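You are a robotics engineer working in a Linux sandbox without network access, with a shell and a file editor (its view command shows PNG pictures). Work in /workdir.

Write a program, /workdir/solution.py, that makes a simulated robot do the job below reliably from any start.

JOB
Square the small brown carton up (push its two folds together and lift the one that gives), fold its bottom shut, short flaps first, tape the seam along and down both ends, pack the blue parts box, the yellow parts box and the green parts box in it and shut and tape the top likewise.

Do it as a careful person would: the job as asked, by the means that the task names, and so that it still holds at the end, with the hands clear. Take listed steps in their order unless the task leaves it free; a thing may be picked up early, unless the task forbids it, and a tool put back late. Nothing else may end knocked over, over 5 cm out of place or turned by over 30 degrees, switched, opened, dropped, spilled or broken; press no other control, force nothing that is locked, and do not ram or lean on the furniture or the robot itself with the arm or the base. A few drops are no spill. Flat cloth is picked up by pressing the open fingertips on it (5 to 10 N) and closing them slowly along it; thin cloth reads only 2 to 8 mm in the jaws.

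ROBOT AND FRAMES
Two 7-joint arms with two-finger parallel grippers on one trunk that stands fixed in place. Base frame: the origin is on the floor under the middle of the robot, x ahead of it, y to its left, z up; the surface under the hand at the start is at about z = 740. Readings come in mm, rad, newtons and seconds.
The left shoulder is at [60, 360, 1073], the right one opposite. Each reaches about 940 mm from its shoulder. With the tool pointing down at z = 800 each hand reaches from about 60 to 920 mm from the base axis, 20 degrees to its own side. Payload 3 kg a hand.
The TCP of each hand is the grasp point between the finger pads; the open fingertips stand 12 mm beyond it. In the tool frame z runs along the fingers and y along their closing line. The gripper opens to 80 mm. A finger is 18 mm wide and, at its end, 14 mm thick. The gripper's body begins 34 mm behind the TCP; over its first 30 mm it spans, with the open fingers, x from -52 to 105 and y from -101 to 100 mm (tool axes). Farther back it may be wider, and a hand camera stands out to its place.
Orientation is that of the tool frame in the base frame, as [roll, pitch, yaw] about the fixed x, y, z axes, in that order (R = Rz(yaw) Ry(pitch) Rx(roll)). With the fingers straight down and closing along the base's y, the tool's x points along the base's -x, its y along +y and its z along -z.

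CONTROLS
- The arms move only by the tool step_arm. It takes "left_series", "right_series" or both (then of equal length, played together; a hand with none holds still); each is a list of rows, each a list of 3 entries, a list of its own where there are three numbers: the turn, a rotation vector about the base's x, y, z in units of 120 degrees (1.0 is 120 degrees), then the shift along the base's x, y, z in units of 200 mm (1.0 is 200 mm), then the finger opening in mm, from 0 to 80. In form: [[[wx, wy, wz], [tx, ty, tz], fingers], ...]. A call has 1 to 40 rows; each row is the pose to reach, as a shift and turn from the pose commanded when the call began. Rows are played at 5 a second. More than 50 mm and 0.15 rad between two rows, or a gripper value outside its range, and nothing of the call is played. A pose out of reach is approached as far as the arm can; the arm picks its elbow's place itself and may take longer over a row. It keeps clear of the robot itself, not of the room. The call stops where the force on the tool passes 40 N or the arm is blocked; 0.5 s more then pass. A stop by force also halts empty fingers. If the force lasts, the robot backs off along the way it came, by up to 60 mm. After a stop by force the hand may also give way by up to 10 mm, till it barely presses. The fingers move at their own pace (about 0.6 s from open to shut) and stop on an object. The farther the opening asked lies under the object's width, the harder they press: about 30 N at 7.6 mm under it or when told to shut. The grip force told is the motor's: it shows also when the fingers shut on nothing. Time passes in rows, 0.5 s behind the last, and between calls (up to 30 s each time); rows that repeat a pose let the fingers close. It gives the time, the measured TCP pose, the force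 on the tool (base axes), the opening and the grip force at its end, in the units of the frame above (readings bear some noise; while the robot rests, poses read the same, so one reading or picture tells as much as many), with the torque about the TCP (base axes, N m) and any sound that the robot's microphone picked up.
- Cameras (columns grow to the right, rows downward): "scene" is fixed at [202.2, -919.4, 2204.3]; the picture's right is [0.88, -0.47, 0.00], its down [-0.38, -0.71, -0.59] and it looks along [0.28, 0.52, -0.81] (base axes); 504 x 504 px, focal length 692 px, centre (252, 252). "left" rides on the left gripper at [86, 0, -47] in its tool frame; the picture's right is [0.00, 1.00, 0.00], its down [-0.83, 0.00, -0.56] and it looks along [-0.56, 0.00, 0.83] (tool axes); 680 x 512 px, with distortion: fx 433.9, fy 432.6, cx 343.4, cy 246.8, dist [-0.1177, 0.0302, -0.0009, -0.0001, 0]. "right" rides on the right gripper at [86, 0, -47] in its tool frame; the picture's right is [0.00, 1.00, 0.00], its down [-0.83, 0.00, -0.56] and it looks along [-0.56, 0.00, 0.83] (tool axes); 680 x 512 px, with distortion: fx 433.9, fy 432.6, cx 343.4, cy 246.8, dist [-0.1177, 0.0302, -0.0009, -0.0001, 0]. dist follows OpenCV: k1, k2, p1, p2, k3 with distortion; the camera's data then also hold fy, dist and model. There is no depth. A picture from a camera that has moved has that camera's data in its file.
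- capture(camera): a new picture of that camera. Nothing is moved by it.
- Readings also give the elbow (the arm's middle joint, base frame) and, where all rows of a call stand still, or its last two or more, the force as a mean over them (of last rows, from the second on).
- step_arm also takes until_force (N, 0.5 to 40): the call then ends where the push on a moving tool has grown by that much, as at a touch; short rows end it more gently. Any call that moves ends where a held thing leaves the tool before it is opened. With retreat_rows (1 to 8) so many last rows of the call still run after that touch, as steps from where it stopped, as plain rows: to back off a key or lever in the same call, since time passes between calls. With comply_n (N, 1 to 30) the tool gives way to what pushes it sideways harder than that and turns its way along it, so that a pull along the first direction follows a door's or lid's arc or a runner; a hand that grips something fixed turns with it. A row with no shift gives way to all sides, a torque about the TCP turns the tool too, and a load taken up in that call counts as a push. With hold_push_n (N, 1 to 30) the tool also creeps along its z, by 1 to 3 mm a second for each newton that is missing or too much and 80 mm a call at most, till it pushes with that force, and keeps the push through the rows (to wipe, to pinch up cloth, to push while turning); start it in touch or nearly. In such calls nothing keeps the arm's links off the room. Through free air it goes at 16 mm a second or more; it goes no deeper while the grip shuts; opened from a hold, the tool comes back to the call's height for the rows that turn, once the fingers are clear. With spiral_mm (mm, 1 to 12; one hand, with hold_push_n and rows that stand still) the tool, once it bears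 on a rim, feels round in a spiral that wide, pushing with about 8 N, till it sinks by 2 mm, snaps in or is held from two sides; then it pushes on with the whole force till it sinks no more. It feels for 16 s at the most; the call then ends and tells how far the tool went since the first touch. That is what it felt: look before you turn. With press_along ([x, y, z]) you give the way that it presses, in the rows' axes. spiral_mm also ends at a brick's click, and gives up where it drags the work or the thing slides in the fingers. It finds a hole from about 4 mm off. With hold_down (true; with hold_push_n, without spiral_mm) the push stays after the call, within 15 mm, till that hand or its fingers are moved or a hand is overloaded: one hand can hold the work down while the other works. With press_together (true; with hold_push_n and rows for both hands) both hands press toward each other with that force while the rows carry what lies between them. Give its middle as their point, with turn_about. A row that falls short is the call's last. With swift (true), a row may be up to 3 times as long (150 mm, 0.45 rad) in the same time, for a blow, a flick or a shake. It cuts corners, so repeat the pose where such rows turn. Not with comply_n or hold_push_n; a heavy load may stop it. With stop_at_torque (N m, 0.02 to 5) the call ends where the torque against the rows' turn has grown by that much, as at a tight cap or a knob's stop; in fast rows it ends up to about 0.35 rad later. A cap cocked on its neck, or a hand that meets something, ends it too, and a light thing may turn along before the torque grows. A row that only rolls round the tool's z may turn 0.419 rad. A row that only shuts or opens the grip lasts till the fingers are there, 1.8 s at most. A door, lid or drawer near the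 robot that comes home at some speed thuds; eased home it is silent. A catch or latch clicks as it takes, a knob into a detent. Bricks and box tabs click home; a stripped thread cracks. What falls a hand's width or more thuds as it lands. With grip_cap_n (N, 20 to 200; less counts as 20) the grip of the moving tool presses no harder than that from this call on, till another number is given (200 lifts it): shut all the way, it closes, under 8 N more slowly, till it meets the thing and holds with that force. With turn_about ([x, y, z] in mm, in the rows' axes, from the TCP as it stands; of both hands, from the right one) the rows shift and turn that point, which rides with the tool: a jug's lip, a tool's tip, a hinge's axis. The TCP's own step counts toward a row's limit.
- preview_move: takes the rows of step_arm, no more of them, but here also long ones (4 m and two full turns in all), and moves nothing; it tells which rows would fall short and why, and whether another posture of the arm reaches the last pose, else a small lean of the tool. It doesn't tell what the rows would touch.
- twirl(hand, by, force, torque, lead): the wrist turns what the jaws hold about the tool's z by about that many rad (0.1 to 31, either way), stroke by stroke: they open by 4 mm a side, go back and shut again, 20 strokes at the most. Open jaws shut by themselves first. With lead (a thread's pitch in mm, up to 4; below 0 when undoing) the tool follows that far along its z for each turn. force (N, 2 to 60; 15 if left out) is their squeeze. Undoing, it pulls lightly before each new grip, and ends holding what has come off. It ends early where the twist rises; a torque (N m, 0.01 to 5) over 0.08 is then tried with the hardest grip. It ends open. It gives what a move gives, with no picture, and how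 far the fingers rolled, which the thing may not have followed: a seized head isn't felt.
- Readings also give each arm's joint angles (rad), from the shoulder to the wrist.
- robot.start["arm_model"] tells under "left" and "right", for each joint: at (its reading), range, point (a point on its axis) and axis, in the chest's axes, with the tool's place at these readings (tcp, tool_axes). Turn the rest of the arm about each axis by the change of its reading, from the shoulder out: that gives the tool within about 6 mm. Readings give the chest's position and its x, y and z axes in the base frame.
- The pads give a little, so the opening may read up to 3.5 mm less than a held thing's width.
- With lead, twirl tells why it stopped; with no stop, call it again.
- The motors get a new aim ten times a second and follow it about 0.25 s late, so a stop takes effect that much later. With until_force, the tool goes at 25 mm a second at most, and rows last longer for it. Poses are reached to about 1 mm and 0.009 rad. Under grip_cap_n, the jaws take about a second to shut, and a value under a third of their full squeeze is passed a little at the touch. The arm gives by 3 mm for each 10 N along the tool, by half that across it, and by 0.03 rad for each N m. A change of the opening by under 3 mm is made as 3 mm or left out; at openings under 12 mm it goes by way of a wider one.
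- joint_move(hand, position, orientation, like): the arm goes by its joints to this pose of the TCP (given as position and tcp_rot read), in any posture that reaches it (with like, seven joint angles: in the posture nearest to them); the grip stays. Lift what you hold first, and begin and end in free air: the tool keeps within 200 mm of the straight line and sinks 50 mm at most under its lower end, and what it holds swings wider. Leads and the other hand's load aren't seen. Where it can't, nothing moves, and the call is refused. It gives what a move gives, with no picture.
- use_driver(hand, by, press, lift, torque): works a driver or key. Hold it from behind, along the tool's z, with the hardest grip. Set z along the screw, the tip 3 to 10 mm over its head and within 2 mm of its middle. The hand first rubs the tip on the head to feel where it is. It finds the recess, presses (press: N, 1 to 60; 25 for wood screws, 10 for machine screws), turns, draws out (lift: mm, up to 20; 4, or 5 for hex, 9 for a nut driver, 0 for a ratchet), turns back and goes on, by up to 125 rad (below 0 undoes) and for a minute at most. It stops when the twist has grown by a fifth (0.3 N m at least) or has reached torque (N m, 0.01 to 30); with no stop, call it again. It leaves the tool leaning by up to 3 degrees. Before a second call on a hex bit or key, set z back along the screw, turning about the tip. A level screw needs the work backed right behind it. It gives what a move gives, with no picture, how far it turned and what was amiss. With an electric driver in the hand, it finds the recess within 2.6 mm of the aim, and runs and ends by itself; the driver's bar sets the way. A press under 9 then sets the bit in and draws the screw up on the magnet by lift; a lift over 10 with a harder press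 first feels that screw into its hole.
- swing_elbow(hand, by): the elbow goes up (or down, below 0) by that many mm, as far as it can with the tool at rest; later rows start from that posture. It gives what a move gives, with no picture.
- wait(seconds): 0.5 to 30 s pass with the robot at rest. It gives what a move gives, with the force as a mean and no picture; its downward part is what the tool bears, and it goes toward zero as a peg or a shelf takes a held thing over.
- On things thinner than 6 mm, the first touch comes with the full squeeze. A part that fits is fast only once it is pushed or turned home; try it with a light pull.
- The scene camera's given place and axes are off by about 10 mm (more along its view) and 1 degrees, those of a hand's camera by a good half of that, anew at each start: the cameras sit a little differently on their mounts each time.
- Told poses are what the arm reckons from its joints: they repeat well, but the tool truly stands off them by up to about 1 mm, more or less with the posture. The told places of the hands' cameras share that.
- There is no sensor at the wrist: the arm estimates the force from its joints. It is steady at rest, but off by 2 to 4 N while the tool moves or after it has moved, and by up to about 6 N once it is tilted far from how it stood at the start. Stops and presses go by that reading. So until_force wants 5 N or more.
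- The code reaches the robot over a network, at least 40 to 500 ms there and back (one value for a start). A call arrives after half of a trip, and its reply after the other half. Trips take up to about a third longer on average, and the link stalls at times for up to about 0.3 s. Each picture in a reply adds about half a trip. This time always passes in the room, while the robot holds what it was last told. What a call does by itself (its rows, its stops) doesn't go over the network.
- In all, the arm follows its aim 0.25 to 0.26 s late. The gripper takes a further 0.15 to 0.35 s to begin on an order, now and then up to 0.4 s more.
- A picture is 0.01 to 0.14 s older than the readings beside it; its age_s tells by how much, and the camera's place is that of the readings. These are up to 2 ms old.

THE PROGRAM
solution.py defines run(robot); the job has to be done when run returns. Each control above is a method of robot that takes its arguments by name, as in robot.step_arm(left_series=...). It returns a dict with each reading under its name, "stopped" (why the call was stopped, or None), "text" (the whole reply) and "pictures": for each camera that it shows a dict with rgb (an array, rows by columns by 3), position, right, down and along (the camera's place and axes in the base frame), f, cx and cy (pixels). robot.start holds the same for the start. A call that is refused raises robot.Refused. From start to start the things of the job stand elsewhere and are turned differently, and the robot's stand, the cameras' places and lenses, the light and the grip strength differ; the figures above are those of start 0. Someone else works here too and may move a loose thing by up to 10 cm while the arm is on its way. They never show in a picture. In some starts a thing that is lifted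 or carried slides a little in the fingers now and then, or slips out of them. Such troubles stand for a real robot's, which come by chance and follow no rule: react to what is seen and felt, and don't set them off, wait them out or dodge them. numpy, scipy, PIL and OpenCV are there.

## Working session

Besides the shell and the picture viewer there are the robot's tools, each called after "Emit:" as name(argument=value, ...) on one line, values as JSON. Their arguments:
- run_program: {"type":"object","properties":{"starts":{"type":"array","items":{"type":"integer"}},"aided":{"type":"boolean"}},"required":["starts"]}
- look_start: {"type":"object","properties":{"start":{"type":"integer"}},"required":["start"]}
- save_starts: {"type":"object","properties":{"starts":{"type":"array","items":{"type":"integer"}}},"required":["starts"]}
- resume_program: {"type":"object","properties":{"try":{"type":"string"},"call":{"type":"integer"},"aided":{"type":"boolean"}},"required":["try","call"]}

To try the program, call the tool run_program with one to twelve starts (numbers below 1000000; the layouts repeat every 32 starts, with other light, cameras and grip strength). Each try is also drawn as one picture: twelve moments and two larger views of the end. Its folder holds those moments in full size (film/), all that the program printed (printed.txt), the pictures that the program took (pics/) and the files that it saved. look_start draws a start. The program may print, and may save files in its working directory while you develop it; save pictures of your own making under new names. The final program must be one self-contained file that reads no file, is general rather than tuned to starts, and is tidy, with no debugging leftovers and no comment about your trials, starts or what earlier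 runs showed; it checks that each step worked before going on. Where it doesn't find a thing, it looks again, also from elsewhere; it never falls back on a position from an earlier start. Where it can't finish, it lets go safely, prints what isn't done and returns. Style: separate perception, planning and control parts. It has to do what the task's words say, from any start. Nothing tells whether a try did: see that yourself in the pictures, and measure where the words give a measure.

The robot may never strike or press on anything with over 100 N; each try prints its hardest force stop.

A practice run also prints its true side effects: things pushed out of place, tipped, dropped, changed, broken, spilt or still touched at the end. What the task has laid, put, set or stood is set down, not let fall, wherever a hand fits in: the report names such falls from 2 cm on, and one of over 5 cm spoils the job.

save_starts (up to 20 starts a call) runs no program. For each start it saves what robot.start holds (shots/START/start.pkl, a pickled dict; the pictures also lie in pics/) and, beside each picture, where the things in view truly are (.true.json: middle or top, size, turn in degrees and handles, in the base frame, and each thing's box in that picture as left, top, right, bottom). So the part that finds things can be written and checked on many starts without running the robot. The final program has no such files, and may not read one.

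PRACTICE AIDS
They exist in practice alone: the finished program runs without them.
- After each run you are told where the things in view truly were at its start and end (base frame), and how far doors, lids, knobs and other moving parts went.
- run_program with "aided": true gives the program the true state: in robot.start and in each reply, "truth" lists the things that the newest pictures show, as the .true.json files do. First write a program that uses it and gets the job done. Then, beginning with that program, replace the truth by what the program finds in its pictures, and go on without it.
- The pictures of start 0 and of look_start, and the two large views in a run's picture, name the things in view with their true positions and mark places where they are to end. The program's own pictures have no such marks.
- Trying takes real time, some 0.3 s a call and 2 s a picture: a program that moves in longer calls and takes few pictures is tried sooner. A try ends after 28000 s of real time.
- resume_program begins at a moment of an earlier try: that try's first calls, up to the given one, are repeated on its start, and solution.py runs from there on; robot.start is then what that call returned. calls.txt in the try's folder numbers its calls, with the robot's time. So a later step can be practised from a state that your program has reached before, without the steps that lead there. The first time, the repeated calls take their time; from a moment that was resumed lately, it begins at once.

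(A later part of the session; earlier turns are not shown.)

View /tmp/m.png

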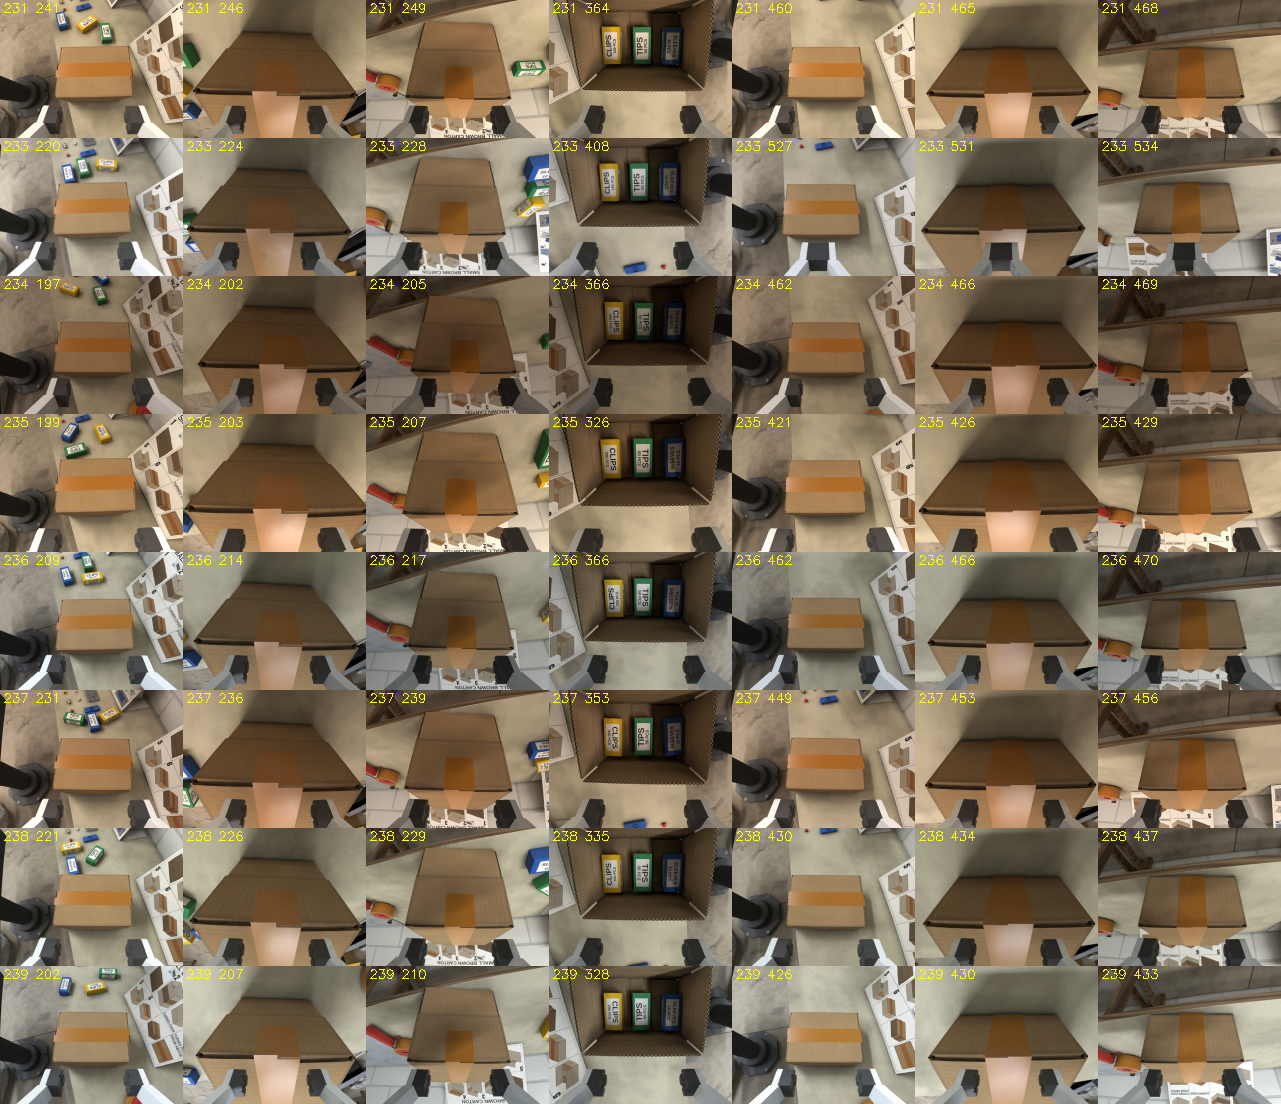

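Emit:
run_program(starts=[240,241,242,243,244,245,246,247])

```text
start 240: the program ran to its end; ended at 891 s after 390 calls; force stops 0; side effects: none; picture: runs/101_start240/film.png
truly, at the start (base frame, mm): small brown carton middle [730.0, -250.0, 742.0], turned -90.0 degrees; blue parts box middle [640.0, 49.0, 760.0], turned -172.0 degrees; small brown carton inside top [685.0, -250.0, 828.0], turned -90.0 degrees; yellow parts box middle [754.0, 1.0, 760.0], turned -87.0 degrees; green parts box middle [871.0, -33.0, 760.0], turned -85.0 degrees; red button middle [640.0, 230.0, 746.0], turned -90.0 degrees; blue upper shell middle [760.0, 210.0, 750.0], turned 5.0 degrees; cream shaft socket middle [633.0, 309.0, 750.0], turned -80.0 degrees; white catch middle [699.0, 315.0, 745.0], turned -105.0 degrees; small brown carton back bottom flap middle [636.0, -420.0, 752.0], turned to 0.0 degrees (shut 90.0, open 0.0); small brown carton front bottom flap middle [636.0, -250.0, 742.0], turned to 0.0 degrees (shut 90.0, open 0.0); small brown carton left bottom flap middle [640.0, -215.0, 749.0], turned to 0.0 degrees (shut 90.0, open 0.0); steel spring middle [695.0, 395.0, 744.0], turned -90.0 degrees; yellow lock block middle [620.0, 405.0, 748.0], turned -70.0 degrees; small brown carton right bottom flap middle [640.0, -455.0, 745.0], turned to -0.0 degrees (shut 90.0, open 0.0); small brown carton back wall middle [730.0, -420.0, 752.0], turned to 178.0 degrees (shut 90.0, open 0.0)
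truly, at the end (base frame, mm): small brown carton middle [655.0, -299.0, 792.0], turned 170.0 degrees; yellow lock block middle [620.0, 405.0, 748.0], turned -70.0 degrees; cream shaft socket middle [633.0, 309.0, 750.0], turned -80.0 degrees; red button middle [640.0, 230.0, 746.0], turned -90.0 degrees; white catch middle [699.0, 315.0, 745.0], turned -105.0 degrees; small brown carton front top flap middle [663.0, -257.0, 843.0], turned to 90.2 degrees (shut 90.0, open 0.0)
truly, parts that move: small brown carton back bottom flap turns from 90 (shut) to 0 (open) degrees: 0 at the start, -3 to 90.3 on the way, 90 at the end; small brown carton front bottom flap turns from 90 (shut) to 0 (open) degrees: 0 at the start, -4 to 90.3 on the way, 90 at the end; small brown carton left bottom flap turns from 90 (shut) to 0 (open) degrees: 0 at the start, 0 to 116.5 on the way, 89.7 at the end; small brown carton right bottom flap turns from 90 (shut) to 0 (open) degrees: -0 at the start, -0.4 to 124.2 on the way, 89.7 at the end; small brown carton back wall turns from 90 (shut) to 0 (open) degrees: 178 at the start, 89.6 to 178 on the way, 90.8 at the end; small brown carton left wall turns from 90 (shut) to 0 (open) degrees: 2 at the start, 2 to 90.4 on the way, 89.2 at the end; small brown carton right wall turns from 90 (shut) to 0 (open) degrees: 2 at the start, 2 to 90.4 on the way, 89.2 at the end; small brown carton back top flap turns from 90 (shut) to 0 (open) degrees: 0 at the start, -0.2 to 90.3 on the way, 90.3 at the end
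Done.

start 241: the program ran to its end; ended at 998 s after 410 calls; force stops 0; side effects: none; picture: runs/101_start241/film.png
truly, at the start (base frame, mm): small brown carton middle [740.0, -118.0, 742.0], turned -99.0 degrees; blue parts box middle [808.0, 117.0, 760.0], turned -21.0 degrees; small brown carton inside top [696.0, -111.0, 828.0], turned -99.0 degrees; yellow parts box middle [706.0, 241.0, 760.0], turned 87.0 degrees; green parts box middle [828.0, 220.0, 760.0], turned -163.0 degrees; small brown carton back bottom flap middle [620.0, -271.0, 752.0], turned to 0.0 degrees (shut 90.0, open 0.0); small brown carton back wall middle [713.0, -286.0, 752.0], turned to 178.0 degrees (shut 90.0, open 0.0); small brown carton front bottom flap middle [647.0, -103.0, 742.0], turned to 0.0 degrees (shut 90.0, open 0.0); small brown carton left bottom flap middle [656.0, -69.0, 749.0], turned to 0.0 degrees (shut 90.0, open 0.0); small brown carton left wall middle [745.0, -83.0, 749.0], turned to 2.0 degrees (shut 90.0, open 0.0); small brown carton back top flap middle [806.0, -300.0, 752.0], turned to 0.0 degrees (shut 90.0, open 0.0); small brown carton front top flap middle [832.0, -133.0, 742.0], turned to 0.0 degrees (shut 90.0, open 0.0); small brown carton left top flap middle [834.0, -97.0, 749.0], turned to 0.0 degrees (shut 90.0, open 0.0); red button middle [640.0, 380.0, 746.0], turned -90.0 degrees; leaflet middle [985.0, -202.0, 873.0], turned -92.0 degrees; red tape gun middle [743.0, -511.0, 769.0], turned 5.0 degrees
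truly, at the end (base frame, mm): small brown carton middle [657.0, -297.0, 792.0], turned 170.0 degrees; blue upper shell middle [760.0, 360.0, 750.0], turned 5.0 degrees; small brown carton front top flap middle [664.0, -254.0, 843.0], turned to 90.2 degrees (shut 90.0, open 0.0)
truly, parts that move: small brown carton back bottom flap turns from 90 (shut) to 0 (open) degrees: 0 at the start, -3 to 90.3 on the way, 90 at the end; small brown carton back wall turns from 90 (shut) to 0 (open) degrees: 178 at the start, 90.2 to 178 on the way, 90.8 at the end; small brown carton front bottom flap turns from 90 (shut) to 0 (open) degrees: 0 at the start, -4.4 to 90.3 on the way, 90 at the end; small brown carton left bottom flap turns from 90 (shut) to 0 (open) degrees: 0 at the start, 0 to 116.4 on the way, 89.7 at the end; small brown carton left wall turns from 90 (shut) to 0 (open) degrees: 2 at the start, 2 to 89.8 on the way, 89.2 at the end; small brown carton back top flap turns from 90 (shut) to 0 (open) degrees: 0 at the start, -0.5 to 90.3 on the way, 90.3 at the end; small brown carton front top flap turns from 90 (shut) to 0 (open) degrees: 0 at the start, -4.6 to 90.3 on the way, 90.2 at the end; small brown carton left top flap turns from 90 (shut) to 0 (open) degrees: 0 at the start, -0.3 to 117.8 on the way, 90 at the end
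Trouble in pack: the blue parts box is not where it was.
Done.

start 242: the program ran to its end; ended at 951 s after 372 calls; force stops 0; side effects: none; picture: runs/101_start242/film.png
truly, at the start (base frame, mm): small brown carton middle [730.0, -150.0, 742.0], turned -90.0 degrees; blue parts box middle [618.0, 146.0, 760.0], turned 138.0 degrees; small brown carton inside top [685.0, -150.0, 828.0], turned -90.0 degrees; yellow parts box middle [731.0, 130.0, 760.0], turned 78.0 degrees; green parts box middle [855.0, 68.0, 760.0], turned -126.0 degrees; small brown carton back bottom flap middle [636.0, -320.0, 752.0], turned to 0.0 degrees (shut 90.0, open 0.0); small brown carton right bottom flap middle [640.0, -355.0, 745.0], turned to -0.0 degrees (shut 90.0, open 0.0); small brown carton front bottom flap middle [636.0, -150.0, 742.0], turned to 0.0 degrees (shut 90.0, open 0.0); red button middle [640.0, 330.0, 746.0], turned -90.0 degrees; small brown carton left bottom flap middle [640.0, -115.0, 749.0], turned to 0.0 degrees (shut 90.0, open 0.0); small brown carton back wall middle [730.0, -320.0, 752.0], turned to 178.0 degrees (shut 90.0, open 0.0); cream shaft socket middle [633.0, 409.0, 750.0], turned -80.0 degrees; small brown carton right wall middle [730.0, -355.0, 745.0], turned to 2.0 degrees (shut 90.0, open 0.0); small brown carton left wall middle [730.0, -115.0, 749.0], turned to 2.0 degrees (shut 90.0, open 0.0); blue upper shell middle [760.0, 310.0, 750.0], turned 5.0 degrees; white catch middle [699.0, 415.0, 745.0], turned -105.0 degrees
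truly, at the end (base frame, mm): small brown carton middle [654.0, -309.0, 792.0], turned 173.0 degrees; cream shaft socket middle [633.0, 409.0, 750.0], turned -80.0 degrees; red button middle [640.0, 330.0, 746.0], turned -90.0 degrees; yellow lock block middle [620.0, 505.0, 748.0], turned -70.0 degrees; white catch middle [699.0, 415.0, 745.0], turned -105.0 degrees; small brown carton front top flap middle [659.0, -266.0, 843.0], turned to 90.2 degrees (shut 90.0, open 0.0); blue upper shell middle [760.0, 310.0, 750.0], turned 5.0 degrees; small brown carton right top flap middle [586.0, -212.0, 839.0], turned to 90.0 degrees (shut 90.0, open 0.0)
truly, parts that move: small brown carton back bottom flap turns from 90 (shut) to 0 (open) degrees: 0 at the start, -3 to 90.3 on the way, 90 at the end; small brown carton right bottom flap turns from 90 (shut) to 0 (open) degrees: -0 at the start, -0.4 to 120.3 on the way, 89.7 at the end; small brown carton front bottom flap turns from 90 (shut) to 0 (open) degrees: 0 at the start, -3.9 to 90.3 on the way, 90 at the end; small brown carton left bottom flap turns from 90 (shut) to 0 (open) degrees: 0 at the start, 0 to 118.9 on the way, 89.7 at the end; small brown carton back wall turns from 90 (shut) to 0 (open) degrees: 178 at the start, 89.9 to 178 on the way, 90.8 at the end; small brown carton right wall turns from 90 (shut) to 0 (open) degrees: 2 at the start, 2 to 90.1 on the way, 89.2 at the end; small brown carton left wall turns from 90 (shut) to 0 (open) degrees: 2 at the start, 2 to 90.1 on the way, 89.2 at the end; small brown carton left top flap turns from 90 (shut) to 0 (open) degrees: 0 at the start, -0.5 to 118.4 on the way, 90 at the end
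Done.

start 243: the program ran to its end; ended at 967 s after 386 calls; force stops 0; side effects: none; picture: runs/101_start243/film.png
truly, at the start (base frame, mm): small brown carton middle [730.0, -300.0, 742.0], turned -90.0 degrees; blue parts box middle [655.0, -41.0, 760.0], turned 94.0 degrees; small brown carton inside top [686.0, -300.0, 828.0], turned -90.0 degrees; yellow parts box middle [730.0, -60.0, 760.0], turned -93.0 degrees; green parts box middle [839.0, -95.0, 760.0], turned 122.0 degrees; red button middle [640.0, 180.0, 746.0], turned -90.0 degrees; small brown carton back bottom flap middle [636.0, -470.0, 752.0], turned to 0.0 degrees (shut 90.0, open 0.0); cream shaft socket middle [633.0, 259.0, 750.0], turned -80.0 degrees; small brown carton right bottom flap middle [640.0, -505.0, 745.0], turned to -0.0 degrees (shut 90.0, open 0.0); small brown carton front bottom flap middle [636.0, -300.0, 742.0], turned to 0.0 degrees (shut 90.0, open 0.0); small brown carton left bottom flap middle [640.0, -265.0, 749.0], turned to 0.0 degrees (shut 90.0, open 0.0); blue upper shell middle [760.0, 160.0, 750.0], turned 5.0 degrees; white catch middle [699.0, 265.0, 745.0], turned -105.0 degrees; yellow lock block middle [620.0, 355.0, 748.0], turned -70.0 degrees; small brown carton back wall middle [730.0, -470.0, 752.0], turned to 178.0 degrees (shut 90.0, open 0.0); small brown carton right wall middle [730.0, -505.0, 745.0], turned to 2.0 degrees (shut 90.0, open 0.0)
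truly, at the end (base frame, mm): small brown carton middle [668.0, -310.0, 792.0], turned 174.0 degrees; yellow lock block middle [620.0, 355.0, 748.0], turned -70.0 degrees; cream shaft socket middle [633.0, 259.0, 750.0], turned -80.0 degrees; white catch middle [699.0, 265.0, 745.0], turned -105.0 degrees; red button middle [640.0, 180.0, 746.0], turned -90.0 degrees; small brown carton front top flap middle [673.0, -267.0, 843.0], turned to 90.2 degrees (shut 90.0, open 0.0); blue lower shell middle [755.0, 470.0, 752.0], turned -10.0 degrees; small brown carton right top flap middle [599.0, -215.0, 839.0], turned to 90.0 degrees (shut 90.0, open 0.0)
truly, parts that move: small brown carton back bottom flap turns from 90 (shut) to 0 (open) degrees: 0 at the start, -2.9 to 90.3 on the way, 90 at the end; small brown carton right bottom flap turns from 90 (shut) to 0 (open) degrees: -0 at the start, -0.3 to 119.3 on the way, 89.7 at the end; small brown carton front bottom flap turns from 90 (shut) to 0 (open) degrees: 0 at the start, -4.4 to 90.3 on the way, 90 at the end; small brown carton left bottom flap turns from 90 (shut) to 0 (open) degrees: 0 at the start, 0 to 115.7 on the way, 89.7 at the end; small brown carton back wall turns from 90 (shut) to 0 (open) degrees: 178 at the start, 88.9 to 178 on the way, 90.8 at the end; small brown carton right wall turns from 90 (shut) to 0 (open) degrees: 2 at the start, 2 to 91.1 on the way, 89.2 at the end; small brown carton left wall turns from 90 (shut) to 0 (open) degrees: 2 at the start, 2 to 91.1 on the way, 89.2 at the end; small brown carton back top flap turns from 90 (shut) to 0 (open) degrees: 0 at the start, -0.4 to 90.3 on the way, 90.3 at the end
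Done.

start 244: the program ran to its end; ended at 907 s after 411 calls; force stops 0; side effects: none; picture: runs/101_start244/film.png
truly, at the start (base frame, mm): small brown carton middle [730.0, -200.0, 742.0], turned -90.0 degrees; blue parts box middle [632.0, 185.0, 760.0], turned 56.0 degrees; small brown carton inside top [685.0, -200.0, 828.0], turned -90.0 degrees; yellow parts box middle [735.0, 21.0, 760.0], turned -76.0 degrees; green parts box middle [856.0, 92.0, 760.0], turned -137.0 degrees; red button middle [640.0, 280.0, 746.0], turned -90.0 degrees; blue upper shell middle [760.0, 260.0, 750.0], turned 5.0 degrees; small brown carton back bottom flap middle [636.0, -370.0, 752.0], turned to 0.0 degrees (shut 90.0, open 0.0); small brown carton front bottom flap middle [636.0, -200.0, 742.0], turned to 0.0 degrees (shut 90.0, open 0.0); small brown carton left bottom flap middle [640.0, -165.0, 749.0], turned to 0.0 degrees (shut 90.0, open 0.0); small brown carton back wall middle [730.0, -370.0, 752.0], turned to 178.0 degrees (shut 90.0, open 0.0); cream shaft socket middle [633.0, 358.0, 750.0], turned -80.0 degrees; small brown carton left wall middle [730.0, -165.0, 749.0], turned to 2.0 degrees (shut 90.0, open 0.0); white catch middle [699.0, 365.0, 745.0], turned -105.0 degrees; small brown carton back top flap middle [824.0, -370.0, 752.0], turned to 0.0 degrees (shut 90.0, open 0.0); small brown carton front top flap middle [824.0, -200.0, 742.0], turned to 0.0 degrees (shut 90.0, open 0.0)
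truly, at the end (base frame, mm): small brown carton middle [660.0, -296.0, 792.0], turned 169.0 degrees; cream shaft socket middle [633.0, 358.0, 750.0], turned -80.0 degrees; yellow lock block middle [620.0, 455.0, 748.0], turned -70.0 degrees; red button middle [640.0, 280.0, 746.0], turned -90.0 degrees; white catch middle [699.0, 365.0, 745.0], turned -105.0 degrees; red tape gun middle [740.0, -569.0, 769.0], turned 24.0 degrees; small brown carton front top flap middle [668.0, -254.0, 843.0], turned to 90.2 degrees (shut 90.0, open 0.0); blue upper shell middle [760.0, 260.0, 750.0], turned 5.0 degrees
truly, parts that move: small brown carton back bottom flap turns from 90 (shut) to 0 (open) degrees: 0 at the start, -3 to 90.3 on the way, 90 at the end; small brown carton front bottom flap turns from 90 (shut) to 0 (open) degrees: 0 at the start, -4.9 to 90.3 on the way, 90 at the end; small brown carton left bottom flap turns from 90 (shut) to 0 (open) degrees: 0 at the start, 0 to 117.3 on the way, 89.7 at the end; small brown carton back wall turns from 90 (shut) to 0 (open) degrees: 178 at the start, 90.4 to 178 on the way, 90.7 at the end; small brown carton left wall turns from 90 (shut) to 0 (open) degrees: 2 at the start, 2 to 89.6 on the way, 89.3 at the end; small brown carton back top flap turns from 90 (shut) to 0 (open) degrees: 0 at the start, -0.3 to 90.3 on the way, 90.3 at the end; small brown carton front top flap turns from 90 (shut) to 0 (open) degrees: 0 at the start, -5.1 to 90.3 on the way, 90.2 at the end; small brown carton left top flap turns from 90 (shut) to 0 (open) degrees: 0 at the start, -0.6 to 116.8 on the way, 90 at the end
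Trouble in pack: the held thing has slipped out.
Done.

start 245: the program ran to its end; ended at 980 s after 414 calls; force stops 0; side effects: none; picture: runs/101_start245/film.png
truly, at the start (base frame, mm): small brown carton middle [734.0, -164.0, 742.0], turned -105.0 degrees; blue parts box middle [794.0, 55.0, 760.0], turned 173.0 degrees; small brown carton inside top [691.0, -153.0, 828.0], turned -105.0 degrees; yellow parts box middle [672.0, 125.0, 760.0], turned -80.0 degrees; green parts box middle [801.0, 163.0, 760.0], turned -94.0 degrees; red button middle [640.0, 280.0, 746.0], turned -90.0 degrees; cream shaft socket middle [633.0, 359.0, 750.0], turned -80.0 degrees; small brown carton back bottom flap middle [600.0, -305.0, 752.0], turned to 0.0 degrees (shut 90.0, open 0.0); small brown carton right bottom flap middle [595.0, -340.0, 745.0], turned to -0.0 degrees (shut 90.0, open 0.0); white catch middle [699.0, 365.0, 745.0], turned -105.0 degrees; small brown carton back wall middle [691.0, -329.0, 752.0], turned to 178.0 degrees (shut 90.0, open 0.0); blue upper shell middle [760.0, 260.0, 750.0], turned 5.0 degrees; small brown carton front bottom flap middle [643.0, -140.0, 742.0], turned to 0.0 degrees (shut 90.0, open 0.0); small brown carton right wall middle [682.0, -363.0, 745.0], turned to 2.0 degrees (shut 90.0, open 0.0); yellow lock block middle [620.0, 455.0, 748.0], turned -70.0 degrees; small brown carton left bottom flap middle [656.0, -107.0, 749.0], turned to 0.0 degrees (shut 90.0, open 0.0)
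truly, at the end (base frame, mm): small brown carton middle [656.0, -306.0, 792.0], turned 172.0 degrees; small brown carton front top flap middle [662.0, -264.0, 843.0], turned to 90.2 degrees (shut 90.0, open 0.0); blue upper shell middle [760.0, 260.0, 750.0], turned 5.0 degrees; small brown carton right top flap middle [589.0, -209.0, 839.0], turned to 90.0 degrees (shut 90.0, open 0.0)
truly, parts that move: small brown carton back bottom flap turns from 90 (shut) to 0 (open) degrees: 0 at the start, -2.9 to 90.3 on the way, 90 at the end; small brown carton right bottom flap turns from 90 (shut) to 0 (open) degrees: -0 at the start, -0.6 to 119.2 on the way, 89.7 at the end; small brown carton back wall turns from 90 (shut) to 0 (open) degrees: 178 at the start, 90.1 to 178 on the way, 90.8 at the end; small brown carton front bottom flap turns from 90 (shut) to 0 (open) degrees: 0 at the start, -3.7 to 90.3 on the way, 90 at the end; small brown carton right wall turns from 90 (shut) to 0 (open) degrees: 2 at the start, 2 to 89.9 on the way, 89.2 at the end; small brown carton left bottom flap turns from 90 (shut) to 0 (open) degrees: 0 at the start, 0 to 116.9 on the way, 89.7 at the end; small brown carton left wall turns from 90 (shut) to 0 (open) degrees: 2 at the start, 2 to 89.9 on the way, 89.2 at the end; small brown carton back top flap turns from 90 (shut) to 0 (open) degrees: 0 at the start, -0.4 to 90.3 on the way, 90.3 at the end
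Trouble in pack: the green parts box is not where it was.
Done.

start 246: the program ran to its end; ended at 934 s after 381 calls; force stops 0; side effects: none; picture: runs/101_start246/film.png
truly, at the start (base frame, mm): small brown carton middle [730.0, -200.0, 742.0], turned -90.0 degrees; blue parts box middle [609.0, -40.0, 760.0], turned -4.0 degrees; small brown carton inside top [685.0, -200.0, 828.0], turned -90.0 degrees; yellow parts box middle [624.0, 105.0, 760.0], turned -9.0 degrees; green parts box middle [851.0, -5.0, 760.0], turned -89.0 degrees; blue upper shell middle [760.0, 260.0, 750.0], turned 5.0 degrees; red button middle [640.0, 280.0, 746.0], turned -90.0 degrees; cream shaft socket middle [633.0, 359.0, 750.0], turned -80.0 degrees; small brown carton back bottom flap middle [636.0, -370.0, 752.0], turned to 0.0 degrees (shut 90.0, open 0.0); white catch middle [699.0, 365.0, 745.0], turned -105.0 degrees; small brown carton front bottom flap middle [636.0, -200.0, 742.0], turned to 0.0 degrees (shut 90.0, open 0.0); small brown carton right bottom flap middle [640.0, -405.0, 745.0], turned to -0.0 degrees (shut 90.0, open 0.0); small brown carton left bottom flap middle [640.0, -165.0, 749.0], turned to 0.0 degrees (shut 90.0, open 0.0); steel spring middle [695.0, 445.0, 744.0], turned -90.0 degrees; small brown carton left wall middle [730.0, -165.0, 749.0], turned to 2.0 degrees (shut 90.0, open 0.0); small brown carton back wall middle [730.0, -370.0, 752.0], turned to 178.0 degrees (shut 90.0, open 0.0)
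truly, at the end (base frame, mm): small brown carton middle [654.0, -308.0, 792.0], turned 173.0 degrees; cream shaft socket middle [633.0, 359.0, 750.0], turned -80.0 degrees; yellow lock block middle [620.0, 455.0, 748.0], turned -70.0 degrees; red button middle [640.0, 280.0, 746.0], turned -90.0 degrees; white catch middle [699.0, 365.0, 745.0], turned -105.0 degrees; small brown carton front top flap middle [659.0, -265.0, 843.0], turned to 90.2 degrees (shut 90.0, open 0.0); small brown carton right top flap middle [586.0, -211.0, 839.0], turned to 90.0 degrees (shut 90.0, open 0.0); blue upper shell middle [760.0, 260.0, 750.0], turned 5.0 degrees
truly, parts that move: small brown carton back bottom flap turns from 90 (shut) to 0 (open) degrees: 0 at the start, -3 to 90.3 on the way, 90 at the end; small brown carton front bottom flap turns from 90 (shut) to 0 (open) degrees: 0 at the start, -3.9 to 90.3 on the way, 90 at the end; small brown carton right bottom flap turns from 90 (shut) to 0 (open) degrees: -0 at the start, -0.4 to 118.8 on the way, 89.7 at the end; small brown carton left bottom flap turns from 90 (shut) to 0 (open) degrees: 0 at the start, 0 to 115.8 on the way, 89.7 at the end; small brown carton left wall turns from 90 (shut) to 0 (open) degrees: 2 at the start, 2 to 90 on the way, 89.2 at the end; small brown carton back wall turns from 90 (shut) to 0 (open) degrees: 178 at the start, 90 to 178 on the way, 90.8 at the end; small brown carton right wall turns from 90 (shut) to 0 (open) degrees: 2 at the start, 2 to 90.1 on the way, 89.2 at the end; small brown carton back top flap turns from 90 (shut) to 0 (open) degrees: 0 at the start, -0.4 to 90.3 on the way, 90.3 at the end
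Done.

start 247: the program ran to its end; ended at 960 s after 455 calls; force stops 0; side effects: none; picture: runs/101_start247/film.png
truly, at the start (base frame, mm): small brown carton middle [748.0, -238.0, 742.0], turned -96.0 degrees; blue parts box middle [605.0, 3.0, 760.0], turned 73.0 degrees; small brown carton inside top [704.0, -233.0, 828.0], turned -96.0 degrees; yellow parts box middle [648.0, 132.0, 760.0], turned -5.0 degrees; green parts box middle [781.0, 12.0, 760.0], turned -81.0 degrees; red button middle [640.0, 280.0, 746.0], turned -90.0 degrees; small brown carton back bottom flap middle [636.0, -397.0, 752.0], turned to 0.0 degrees (shut 90.0, open 0.0); small brown carton front bottom flap middle [655.0, -228.0, 742.0], turned to 0.0 degrees (shut 90.0, open 0.0); blue upper shell middle [760.0, 260.0, 750.0], turned 5.0 degrees; small brown carton left bottom flap middle [663.0, -193.0, 749.0], turned to 0.0 degrees (shut 90.0, open 0.0); small brown carton right bottom flap middle [636.0, -432.0, 745.0], turned to -0.0 degrees (shut 90.0, open 0.0); cream shaft socket middle [633.0, 358.0, 750.0], turned -80.0 degrees; small brown carton back wall middle [729.0, -407.0, 752.0], turned to 178.0 degrees (shut 90.0, open 0.0); white catch middle [699.0, 365.0, 745.0], turned -105.0 degrees; small brown carton left wall middle [752.0, -203.0, 749.0], turned to 2.0 degrees (shut 90.0, open 0.0); small brown carton right wall middle [725.0, -442.0, 745.0], turned to 2.0 degrees (shut 90.0, open 0.0)
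truly, at the end (base frame, mm): small brown carton middle [661.0, -308.0, 792.0], turned 171.0 degrees; cream shaft socket middle [633.0, 358.0, 750.0], turned -80.0 degrees; yellow lock block middle [620.0, 455.0, 748.0], turned -70.0 degrees; red button middle [640.0, 280.0, 746.0], turned -90.0 degrees; white catch middle [699.0, 365.0, 745.0], turned -105.0 degrees; small brown carton front top flap middle [668.0, -266.0, 843.0], turned to 90.2 degrees (shut 90.0, open 0.0); blue upper shell middle [760.0, 260.0, 750.0], turned 5.0 degrees; small brown carton right top flap middle [596.0, -209.0, 839.0], turned to 90.0 degrees (shut 90.0, open 0.0)
truly, parts that move: small brown carton back bottom flap turns from 90 (shut) to 0 (open) degrees: 0 at the start, -2.9 to 90.3 on the way, 90 at the end; small brown carton front bottom flap turns from 90 (shut) to 0 (open) degrees: 0 at the start, -3.6 to 90.3 on the way, 90 at the end; small brown carton left bottom flap turns from 90 (shut) to 0 (open) degrees: 0 at the start, 0 to 117.1 on the way, 89.7 at the end; small brown carton right bottom flap turns from 90 (shut) to 0 (open) degrees: -0 at the start, -0 to 123 on the way, 89.7 at the end; small brown carton back wall turns from 90 (shut) to 0 (open) degrees: 178 at the start, 90.2 to 178 on the way, 90.7 at the end; small brown carton left wall turns from 90 (shut) to 0 (open) degrees: 2 at the start, 2 to 89.8 on the way, 89.3 at the end; small brown carton right wall turns from 90 (shut) to 0 (open) degrees: 2 at the start, 2 to 89.8 on the way, 89.3 at the end; small brown carton back top flap turns from 90 (shut) to 0 (open) degrees: 0 at the start, -0.3 to 90.3 on the way, 90.3 at the end
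Trouble in square_up: the held thing has slipped out.
Trouble in pack: the held thing has slipped out.
Done.
```

```bash
cd /workdir; python3 dev/sheet.py 101 0.27
```

```text
(no output)
```

View /tmp/m.png

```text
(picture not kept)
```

```bash
cd /workdir; sed -n 1,330p src/3_see.py
```

```text
# ======================================================================================
# Perception
# ======================================================================================

INFO = []
# Things are modelled as sets of blocks. A block is four rows: a corner and its three edges.
UNIT_CORNERS = np.array(list(itertools.product((0.0, 1.0), repeat=3)))
UNIT_EDGES = np.array([(a, b) for a, b in itertools.combinations(UNIT_CORNERS, 2) if np.abs(a - b).sum() == 1])


def block(x, y, z):
    """A block along the axes; x, y and z are each a half size or a pair of bounds."""
    low, high = np.array([v if np.ndim(v) else (-v, v) for v in (x, y, z)], float).T
    return np.vstack([low, np.diag(high - low)])


def placed(blocks, p, R):
    blocks = np.asarray(blocks) @ R.T
    blocks[:, 0] += p
    return blocks


def spots_in(blocks, unit_spots):
    """The points of each block that lie at these shares of its edges."""
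    return blocks[:, :1] + unit_spots @ blocks[:, 1:]


def hidden(points, eye, blocks):
    """Which points are behind or in a block, as seen from the eye."""
    inverse = np.linalg.inv(blocks[:, 1:])
    skin = 0.25 / np.linalg.norm(blocks[:, None, 1:], axis=-1)
    start, way = (eye - blocks[:, :1]) @ inverse, (points - eye) @ inverse + 1e-12
    bounds = np.stack([(skin - start) / way, (1 - skin - start) / way])
    enter, leave = bounds.min(0).max(-1), bounds.max(0).min(-1)
    return ((enter < leave) & (enter < 1) & (leave > 0)).any(0)


def tube_blocks(opening, near, far):
    """The walls, near flaps, far flaps and hollow of a tube that lies along x, centred on the origin.

    The order is lower, left, upper, right; a flap's angle is 0 in line with its wall and 90 shut.
    """
    rise, run = SHORT_WALL * vec(0, -cos(opening), sin(opening)), 2 * LEFT_FOLD * Y
    sides = np.array([run, rise, -run, -rise])
    corners = np.cumsum(sides, 0) - sides - (run + rise) / 2
    along = unit(sides)
    out = along[:, [0, 2, 1]] * (0, 1, -1)
    half = (WALL_HEIGHT / 2 + vec(LONG_HINGE, 0, LONG_HINGE, 0))[:, None] * X
    panels = [np.stack([corners - half, sides, 2 * half, CARD * out], 1)]
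    for end, angles in ((-1, near), (1, far)):
        c, s = cos(np.array(angles, float))[:, None], sin(np.array(angles, float))[:, None]
        reach, face = end * c * X - s * out, c * out + end * s * X
        hinge = corners + end * half + CARD / 2 * (out - face)
        notch = FLAP_NOTCH * along
        panels.append(np.stack([hinge + notch, sides - 2 * notch, FLAP_REACH * reach, CARD * face], 1))
    return np.concatenate(panels + [[(corners[0] - half[1], run, 2 * half[1], rise)]])


def lying_blocks(x, y, yaw, opening=2.0, *near):
    frame = Frame((x, y, TABLE), yaw)
    middle = frame.points((0, -SHORT_WALL / 2 * cos(opening), CARD + SHORT_WALL / 2 * sin(opening)))
    return placed(tube_blocks(opening, near or (0, 0, 0, 0), (0, 0, 0, 0)), middle, frame.R)


STOOD_UP = turn(90 * Y)


def standing_blocks(rim, x, y, yaw, opening, *upper):
    lower = [0 if rim > RIM_UPRIGHT else 90] * 4
    return placed(tube_blocks(opening, upper, lower), vec(x, y, rim - WALL_HEIGHT / 2), turn(yaw * Z) @ STOOD_UP)


def box_blocks(size, x, y, yaw, lift=0.0):
    return placed([block(size[0] / 2, size[1] / 2, (0, size[2]))], vec(x, y, TABLE + lift), turn(yaw * Z))


def held_box_blocks(pose, size):
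    return placed([block(size[0] / 2 + 15, size[1] / 2 + 3, (-12, size[2] + 5))], pose.p, pose.R)


def hand_blocks(pose, gap, own):
    """The parts of a hand that may hide something from a camera."""
    parts = [block(x, sorted(side * (gap / 2 + np.array(y))), z) for side in (1, -1)
             for x, y, z in ((11, (-1, 17), (-15, 13)), (13, (-1, 34), (-45, -4)))]
    if not own:
        parts += [block((-55, 32), 105, (-125, -32)), block((30, 112), 25, (-80, -20)), block(55, 55, (-270, -125))]
    return placed(parts, pose.p, pose.R)


class Camera:
    """What has been learnt about a hand's camera: how it truly sits on its mount, and its colour cast."""

    def __init__(self):
        self.mount, self.cast = np.zeros(6), vec(0.08, 0.2)


class View:
    """A picture freed of its lens distortion, with the camera's pose."""

    SIZE = (768, 576)

    def __init__(self, picture, camera, in_the_way):
        self.source = picture, camera, in_the_way
        self.camera, self.f, self.centre = camera, picture['f'], (vec(*self.SIZE) - 1) / 2
        u, _, v = np.linalg.svd(np.column_stack([picture[axis] for axis in ('right', 'down', 'along')]))
        self.told_R, self.told_p = u @ v, np.array(picture['position'], float)
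        matrix = lambda fx, fy, cx, cy: np.array([(fx, 0, cx), (0, fy, cy), (0, 0, 1)], float)
        maps = cv2.initUndistortRectifyMap(matrix(self.f, picture.get('fy', self.f), picture['cx'], picture['cy']),
                                           np.array(picture.get('dist', np.zeros(5)), float), None,
                                           matrix(self.f, self.f, *self.centre), self.SIZE, cv2.CV_32FC1)
        self.rgb = cv2.remap(picture['rgb'], *maps, cv2.INTER_LINEAR, borderMode=cv2.BORDER_REPLICATE)
        self.settle()
        within = cv2.remap(np.ones(picture['rgb'].shape[:2], np.uint8), *maps, cv2.INTER_NEAREST)
        self.clear = cv2.erode(within & ~self.silhouette(in_the_way), np.ones((7, 7), np.uint8), borderValue=0)
        self.known = {}

    def settle(self):
        """Take on the camera's true seat."""
        self.R, self.p = self.told_R @ turn(self.camera.mount[:3]), self.told_p + self.told_R @ self.camera.mount[3:]

    def depth(self, points):
        return (points - self.p) @ self.R[:, 2]

    def project(self, points):
        seen = (points - self.p) @ self.R
        return self.centre + self.f * seen[..., :2] / np.maximum(seen[..., 2:], 1)

    def rays(self, pixels):
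        """The directions of these pixels in the camera's own axes."""
        return unit(np.column_stack([(pixels - self.centre) / self.f, np.ones(len(pixels))]))

    def onto(self, pixels, height):
        """Where these pixels meet the level at this height."""
        rays = self.rays(pixels) @ self.R.T
        return self.p + rays * (height - self.p[2]) / np.minimum(rays[:, 2:], -1e-3)

    def read(self, image, pixels):
        """The image's values at a table of pixels; 0 outside it."""
        return cv2.remap(image, np.clip(pixels, -9, 9999).astype(np.float32), None, cv2.INTER_LINEAR)

    def sample(self, image, points):
        """The image's values where a row of points is seen."""
        return self.read(image, self.project(points)[:, None])[:, 0]

    def shows(self, points):
        return (self.sample(self.clear, points) > 0) & (self.depth(points) > 25)

    def silhouette(self, blocks, shrink=1):
        mask = np.zeros((self.SIZE[1] // shrink, self.SIZE[0] // shrink), np.uint8)
        points = spots_in(blocks, UNIT_CORNERS)
        if self.depth(points).min() < 10:
            points = spots_in(blocks, np.linspace(UNIT_EDGES[:, 0], UNIT_EDGES[:, 1], 25).reshape(-1, 3))
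        pixels = (16 * ((self.project(points) + 0.5) / shrink - 0.5)).astype(np.int32)
        for own, ahead in zip(pixels, self.depth(points) >= 10):
            if ahead.any():
                cv2.fillConvexPoly(mask, cv2.convexHull(own[ahead]), 1, shift=4)
        return mask

    @property
    @functools.lru_cache(maxsize=4)
    def shades(self):
        """For each pixel the logarithms of green, of red over green and of green over blue."""
        logs = np.log(cv2.GaussianBlur(self.rgb.astype(np.float32), None, 0.7) + 6)
        return cv2.transform(logs, np.array([(0, 1, 0), (1, -1, 0), (0, 1, -1)], float))

    def tint(self):
        """The colour of each pixel, whatever its brightness, with the table's colour as zero."""
        return self.shades[..., 1:] - self.camera.cast.astype(np.float32)

    def likeness(self, stuff):
        """For each pixel, 1 where it has the colour of this stuff, falling to 0 where it has not."""
        if stuff == 'gun':
            return np.minimum(self.likeness('red') + self.likeness('tape'), 1)
        if stuff not in self.known:
            (a, b), least, most, spread = TINTS[stuff]
            share, aside = cv2.split(cv2.transform(self.tint(), np.array([(a, b), (b, -a)]) / (a * a + b * b)))
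            margin = np.minimum(np.minimum(share - least, most - share), spread * np.maximum(share, 1) - np.abs(aside))
            self.known[stuff] = (255 * np.clip(0.5 + 5 * margin, 0, 1)).astype(np.uint8)
        return self.known[stuff] / np.float32(255)

    def evidence(self, stuff, hiders, shrink):
        """A small picture: positive where the stuff is seen, negative where neither it nor what may hide it is."""
        own, covers = self.likeness(stuff), np.max([self.likeness(other) for other in hiders], 0)
        votes = own - (1 - own) * (1 - covers) * (0.3 if stuff in COLOURS else 1)
        brightest = np.max(cv2.split(cv2.GaussianBlur(self.rgb, None, 0.7)), 0).astype(np.float32)
        votes *= self.clear * np.clip((brightest - 12) / 15, 0, 1)
        return cv2.resize(votes, None, fx=1 / shrink, fy=1 / shrink, interpolation=cv2.INTER_AREA)


# Each stuff's usual tint, the least and the most of it that counts, and how far the hue may stray.
TINTS = {'card': ((0.155, 0.16), 0.55, 2.6, 0.4), 'tape': ((0.36, 0.6), 0.65, 2, 0.2),
         'blue': ((-0.58, -0.72), 0.5, 2, 0.3), 'yellow': ((0.17, 1.3), 0.5, 2, 0.13),
         'green': ((-0.79, 0.33), 0.5, 2, 0.35), 'red': ((0.98, -0.04), 0.55, 2, 0.25)}


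def calibrate(views, cameras):
    """Learn each camera's seat from how the views agree, and its cast from the table. True if they can be learnt."""
    sift, matcher = cv2.SIFT_create(900, contrastThreshold=0.02), cv2.BFMatcher()
    features = [sift.detectAndCompute(cv2.cvtColor(view.rgb, cv2.COLOR_RGB2GRAY), view.clear) for view in views]
    pairs, rays = [], []
    ray = lambda index, feature: views[index].rays(np.array([features[index][0][feature].pt]))[0]
    for i, j in itertools.combinations(range(len(views)), 2):
        if min(len(features[i][0]), len(features[j][0])) > 2 and np.linalg.norm(views[i].p - views[j].p) > 30:
            for best, second in matcher.knnMatch(features[i][1], features[j][1], k=2):
                if best.distance < 0.7 * second.distance:
                    pairs.append((i, j))
                    rays.append((ray(i, best.queryIdx), ray(j, best.trainIdx)))
    if len(pairs) < 60:
        return False
    pairs, rays = np.array(pairs), np.array(rays)
    usual = np.tile([0.5] * 3 + [5.0] * 3, len(cameras))

    def misses(mounts):
        for camera, mount in zip(cameras, mounts.reshape(-1, 6)):
            camera.mount = mount
        for view in views:
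            view.settle()
        ways = np.einsum('nkij,nkj->nki', np.array([view.R for view in views])[pairs], rays)
        base = np.diff(np.array([view.p for view in views])[pairs], axis=1)
        normals = np.cross(base, ways)
        return views[0].f * np.sum(normals[:, 0] * ways[:, 1], 1) / np.linalg.norm(normals, axis=(1, 2))

    mounts = np.zeros(len(usual))
    near = np.abs(misses(mounts)) < 20
    for scale in (3, 1, 0.4):
        mounts = least_squares(lambda m: np.append(misses(m)[near], 0.3 * m / usual), mounts, loss='cauchy',
                               f_scale=scale, x_scale=usual).x
    misses(mounts)
    for camera in cameras:
        camera.cast = table_tint([view for view in views if view.camera is camera])
    return True


def table_tint(views):
    """The colour of the table in one camera's views: a common one there, with that of card common as well."""
    spots = np.array([(x, y, TABLE) for x in range(560, 860, 8) for y in range(-700, 500, 8)], float)
    tints = np.vstack([view.sample(view.shades, spots)[view.shows(spots), 1:] for view in views])
    near = lambda tint, reach: np.linalg.norm(tints - tint, axis=1) < reach
    weight = lambda tint: near(tint, 0.035).sum() * np.sqrt(near(tint + TINTS['card'][0], 0.07).sum() + 50)
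    tint = max(tints[::25], key=weight)
    return np.median(tints[near(tint, 0.04)], 0)


class Fitter:
    """Fits a model, a function from a few numbers to blocks, to what some views show.

    Colours are compared in cells that are about `grain` wide at the model's `place`.
    `stuffs` are its own and those that may hide it. Only its first `solid` blocks have edges.
    """

    SHARES = (np.arange(8) + 0.5) / 8
    EDGE_SPOTS = (UNIT_EDGES[:, :1] + SHARES[:, None] * (UNIT_EDGES[:, 1:] - UNIT_EDGES[:, :1])).reshape(-1, 3)
    EDGE_WAYS = np.repeat(UNIT_EDGES[:, 1] - UNIT_EDGES[:, 0], len(SHARES), 0) / len(SHARES)

    def __init__(self, model, views, stuffs, place, grain, solid=None):
        self.whole, self.views, self.grain = model, views, grain
        self.model = lambda *values: model(*values)[:solid]
        wanted = [grain * view.f / np.linalg.norm(place - view.p) for view in views]
        self.shrinks = [min((2, 3, 4, 6, 8), key=lambda shrink: abs(shrink - own)) for own in wanted]
        self.votes = [view.evidence(stuffs[0], stuffs[1:], shrink) for view, shrink in zip(views, self.shrinks)]
        self.dice = np.random.default_rng(1)

    def cover(self, values):
        """How much more of the stuff than of anything else the model's silhouettes cover."""
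        blocks = self.whole(*values)
        return sum(cv2.sumElems(votes * view.silhouette(blocks, shrink))[0]
                   for view, votes, shrink in zip(self.views, self.votes, self.shrinks))

    def search(self, guess, spread, rounds=10, count=60):
        """The values near a guess that cover best, by drawing ever closer round the best so far."""
        middle, spread = np.array(guess, float), np.array(spread, float)
        kept = [(self.cover(middle), middle)]
        for _ in range(rounds):
            drawn = middle + spread * self.dice.normal(size=(count, len(middle)))
            kept += [(self.cover(values), values) for values in drawn]
            kept = sorted(kept, key=lambda entry: -entry[0])[:count // 6]
            best = np.array([values for _, values in kept])
            middle, spread = (best[0] + best.mean(0)) / 2, 0.75 * best.std(0) + 0.25 * spread
        return kept[0][1]

    def edges(self, view, blocks, reach):
        """The spots on the model's edges that a view shows, their normals, and the picture's change along these."""
        points = spots_in(blocks, self.EDGE_SPOTS).reshape(-1, 3)
        ways = (self.EDGE_WAYS @ blocks[:, 1:]).reshape(-1, 3)
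        index = np.flatnonzero((np.linalg.norm(ways, axis=1) > 1.5) & view.shows(points))
        index = index[~hidden(points[index], view.p, blocks)]
        if not len(index):
            return index, np.zeros((0, 2)), np.zeros((0, 2)), np.zeros((0, 2 * reach + 1))
        pixels = view.project(points[index])
        run = view.project(points[index] + 0.01 * ways[index]) - pixels
        length = np.linalg.norm(run, axis=1, keepdims=True) + 1e-9
        normals, run = run[:, ::-1] * (1, -1) / length, run / length * np.minimum(100 * length, 40)
        grid = (pixels[:, None, None] + np.arange(-reach - 1, reach + 2)[:, None, None] * normals[:, None, None]
                + np.linspace(-0.45, 0.45, 9)[:, None] * run[:, None, None]).reshape(len(index), -1, 2)
        shape = len(index), 2 * reach + 3, 9, -1
        profiles = view.read(view.shades, grid).reshape(shape).mean(2)
        clear = view.read(view.clear, grid).reshape(shape).min((2, 3))
        sharpness = np.linalg.norm((profiles[:, 2:] - profiles[:, :-2]) * (0.5, 1.2, 1.0), axis=2)
        return index, pixels, normals, sharpness * clear[:, 2:] * clear[:, :-2]

    @staticmethod
    def trust(sharpness):
        return sharpness ** 2 / (sharpness ** 2 + 0.03 ** 2)

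    def support(self, values, reach=1):
        """For each spot on the model's visible edges, how clearly the picture has an edge there."""
        blocks = self.model(*values)
        return np.concatenate([self.trust(self.edges(view, blocks, reach)[3].max(1)) for view in self.views] + [[0.0]])

    def merit(self, values, reach=1):
        return np.sum(self.support(values, reach) - 0.4)

    def scan(self, values, which, choices):
        """The values with one of them set to the choice that the edges bear out best."""
        tries = [values] + [np.where(np.arange(len(values)) == which, choice, values) for choice in choices]
        return max(tries, key=lambda own: self.merit(own, 3))

    def polish(self, values, spread, tries):
        """Refine from several starts close by, since the two edges of a thin panel are easily taken for each other."""
        starts = [values + 0.4 * np.array(spread) * self.dice.normal(size=len(values)) * (k > 0) for k in range(tries)]
        return max((self.refine(start, spread, (6, 3, 3)) for start in starts), key=self.merit)

    def refine(self, values, spread, reaches):
        """Draw the model's edges onto the edges in the pictures."""
        start, spread = np.array(values, float), np.array(spread, float)
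        values = start
        for reach in reaches:
            blocks, matches = self.model(*values), []
```

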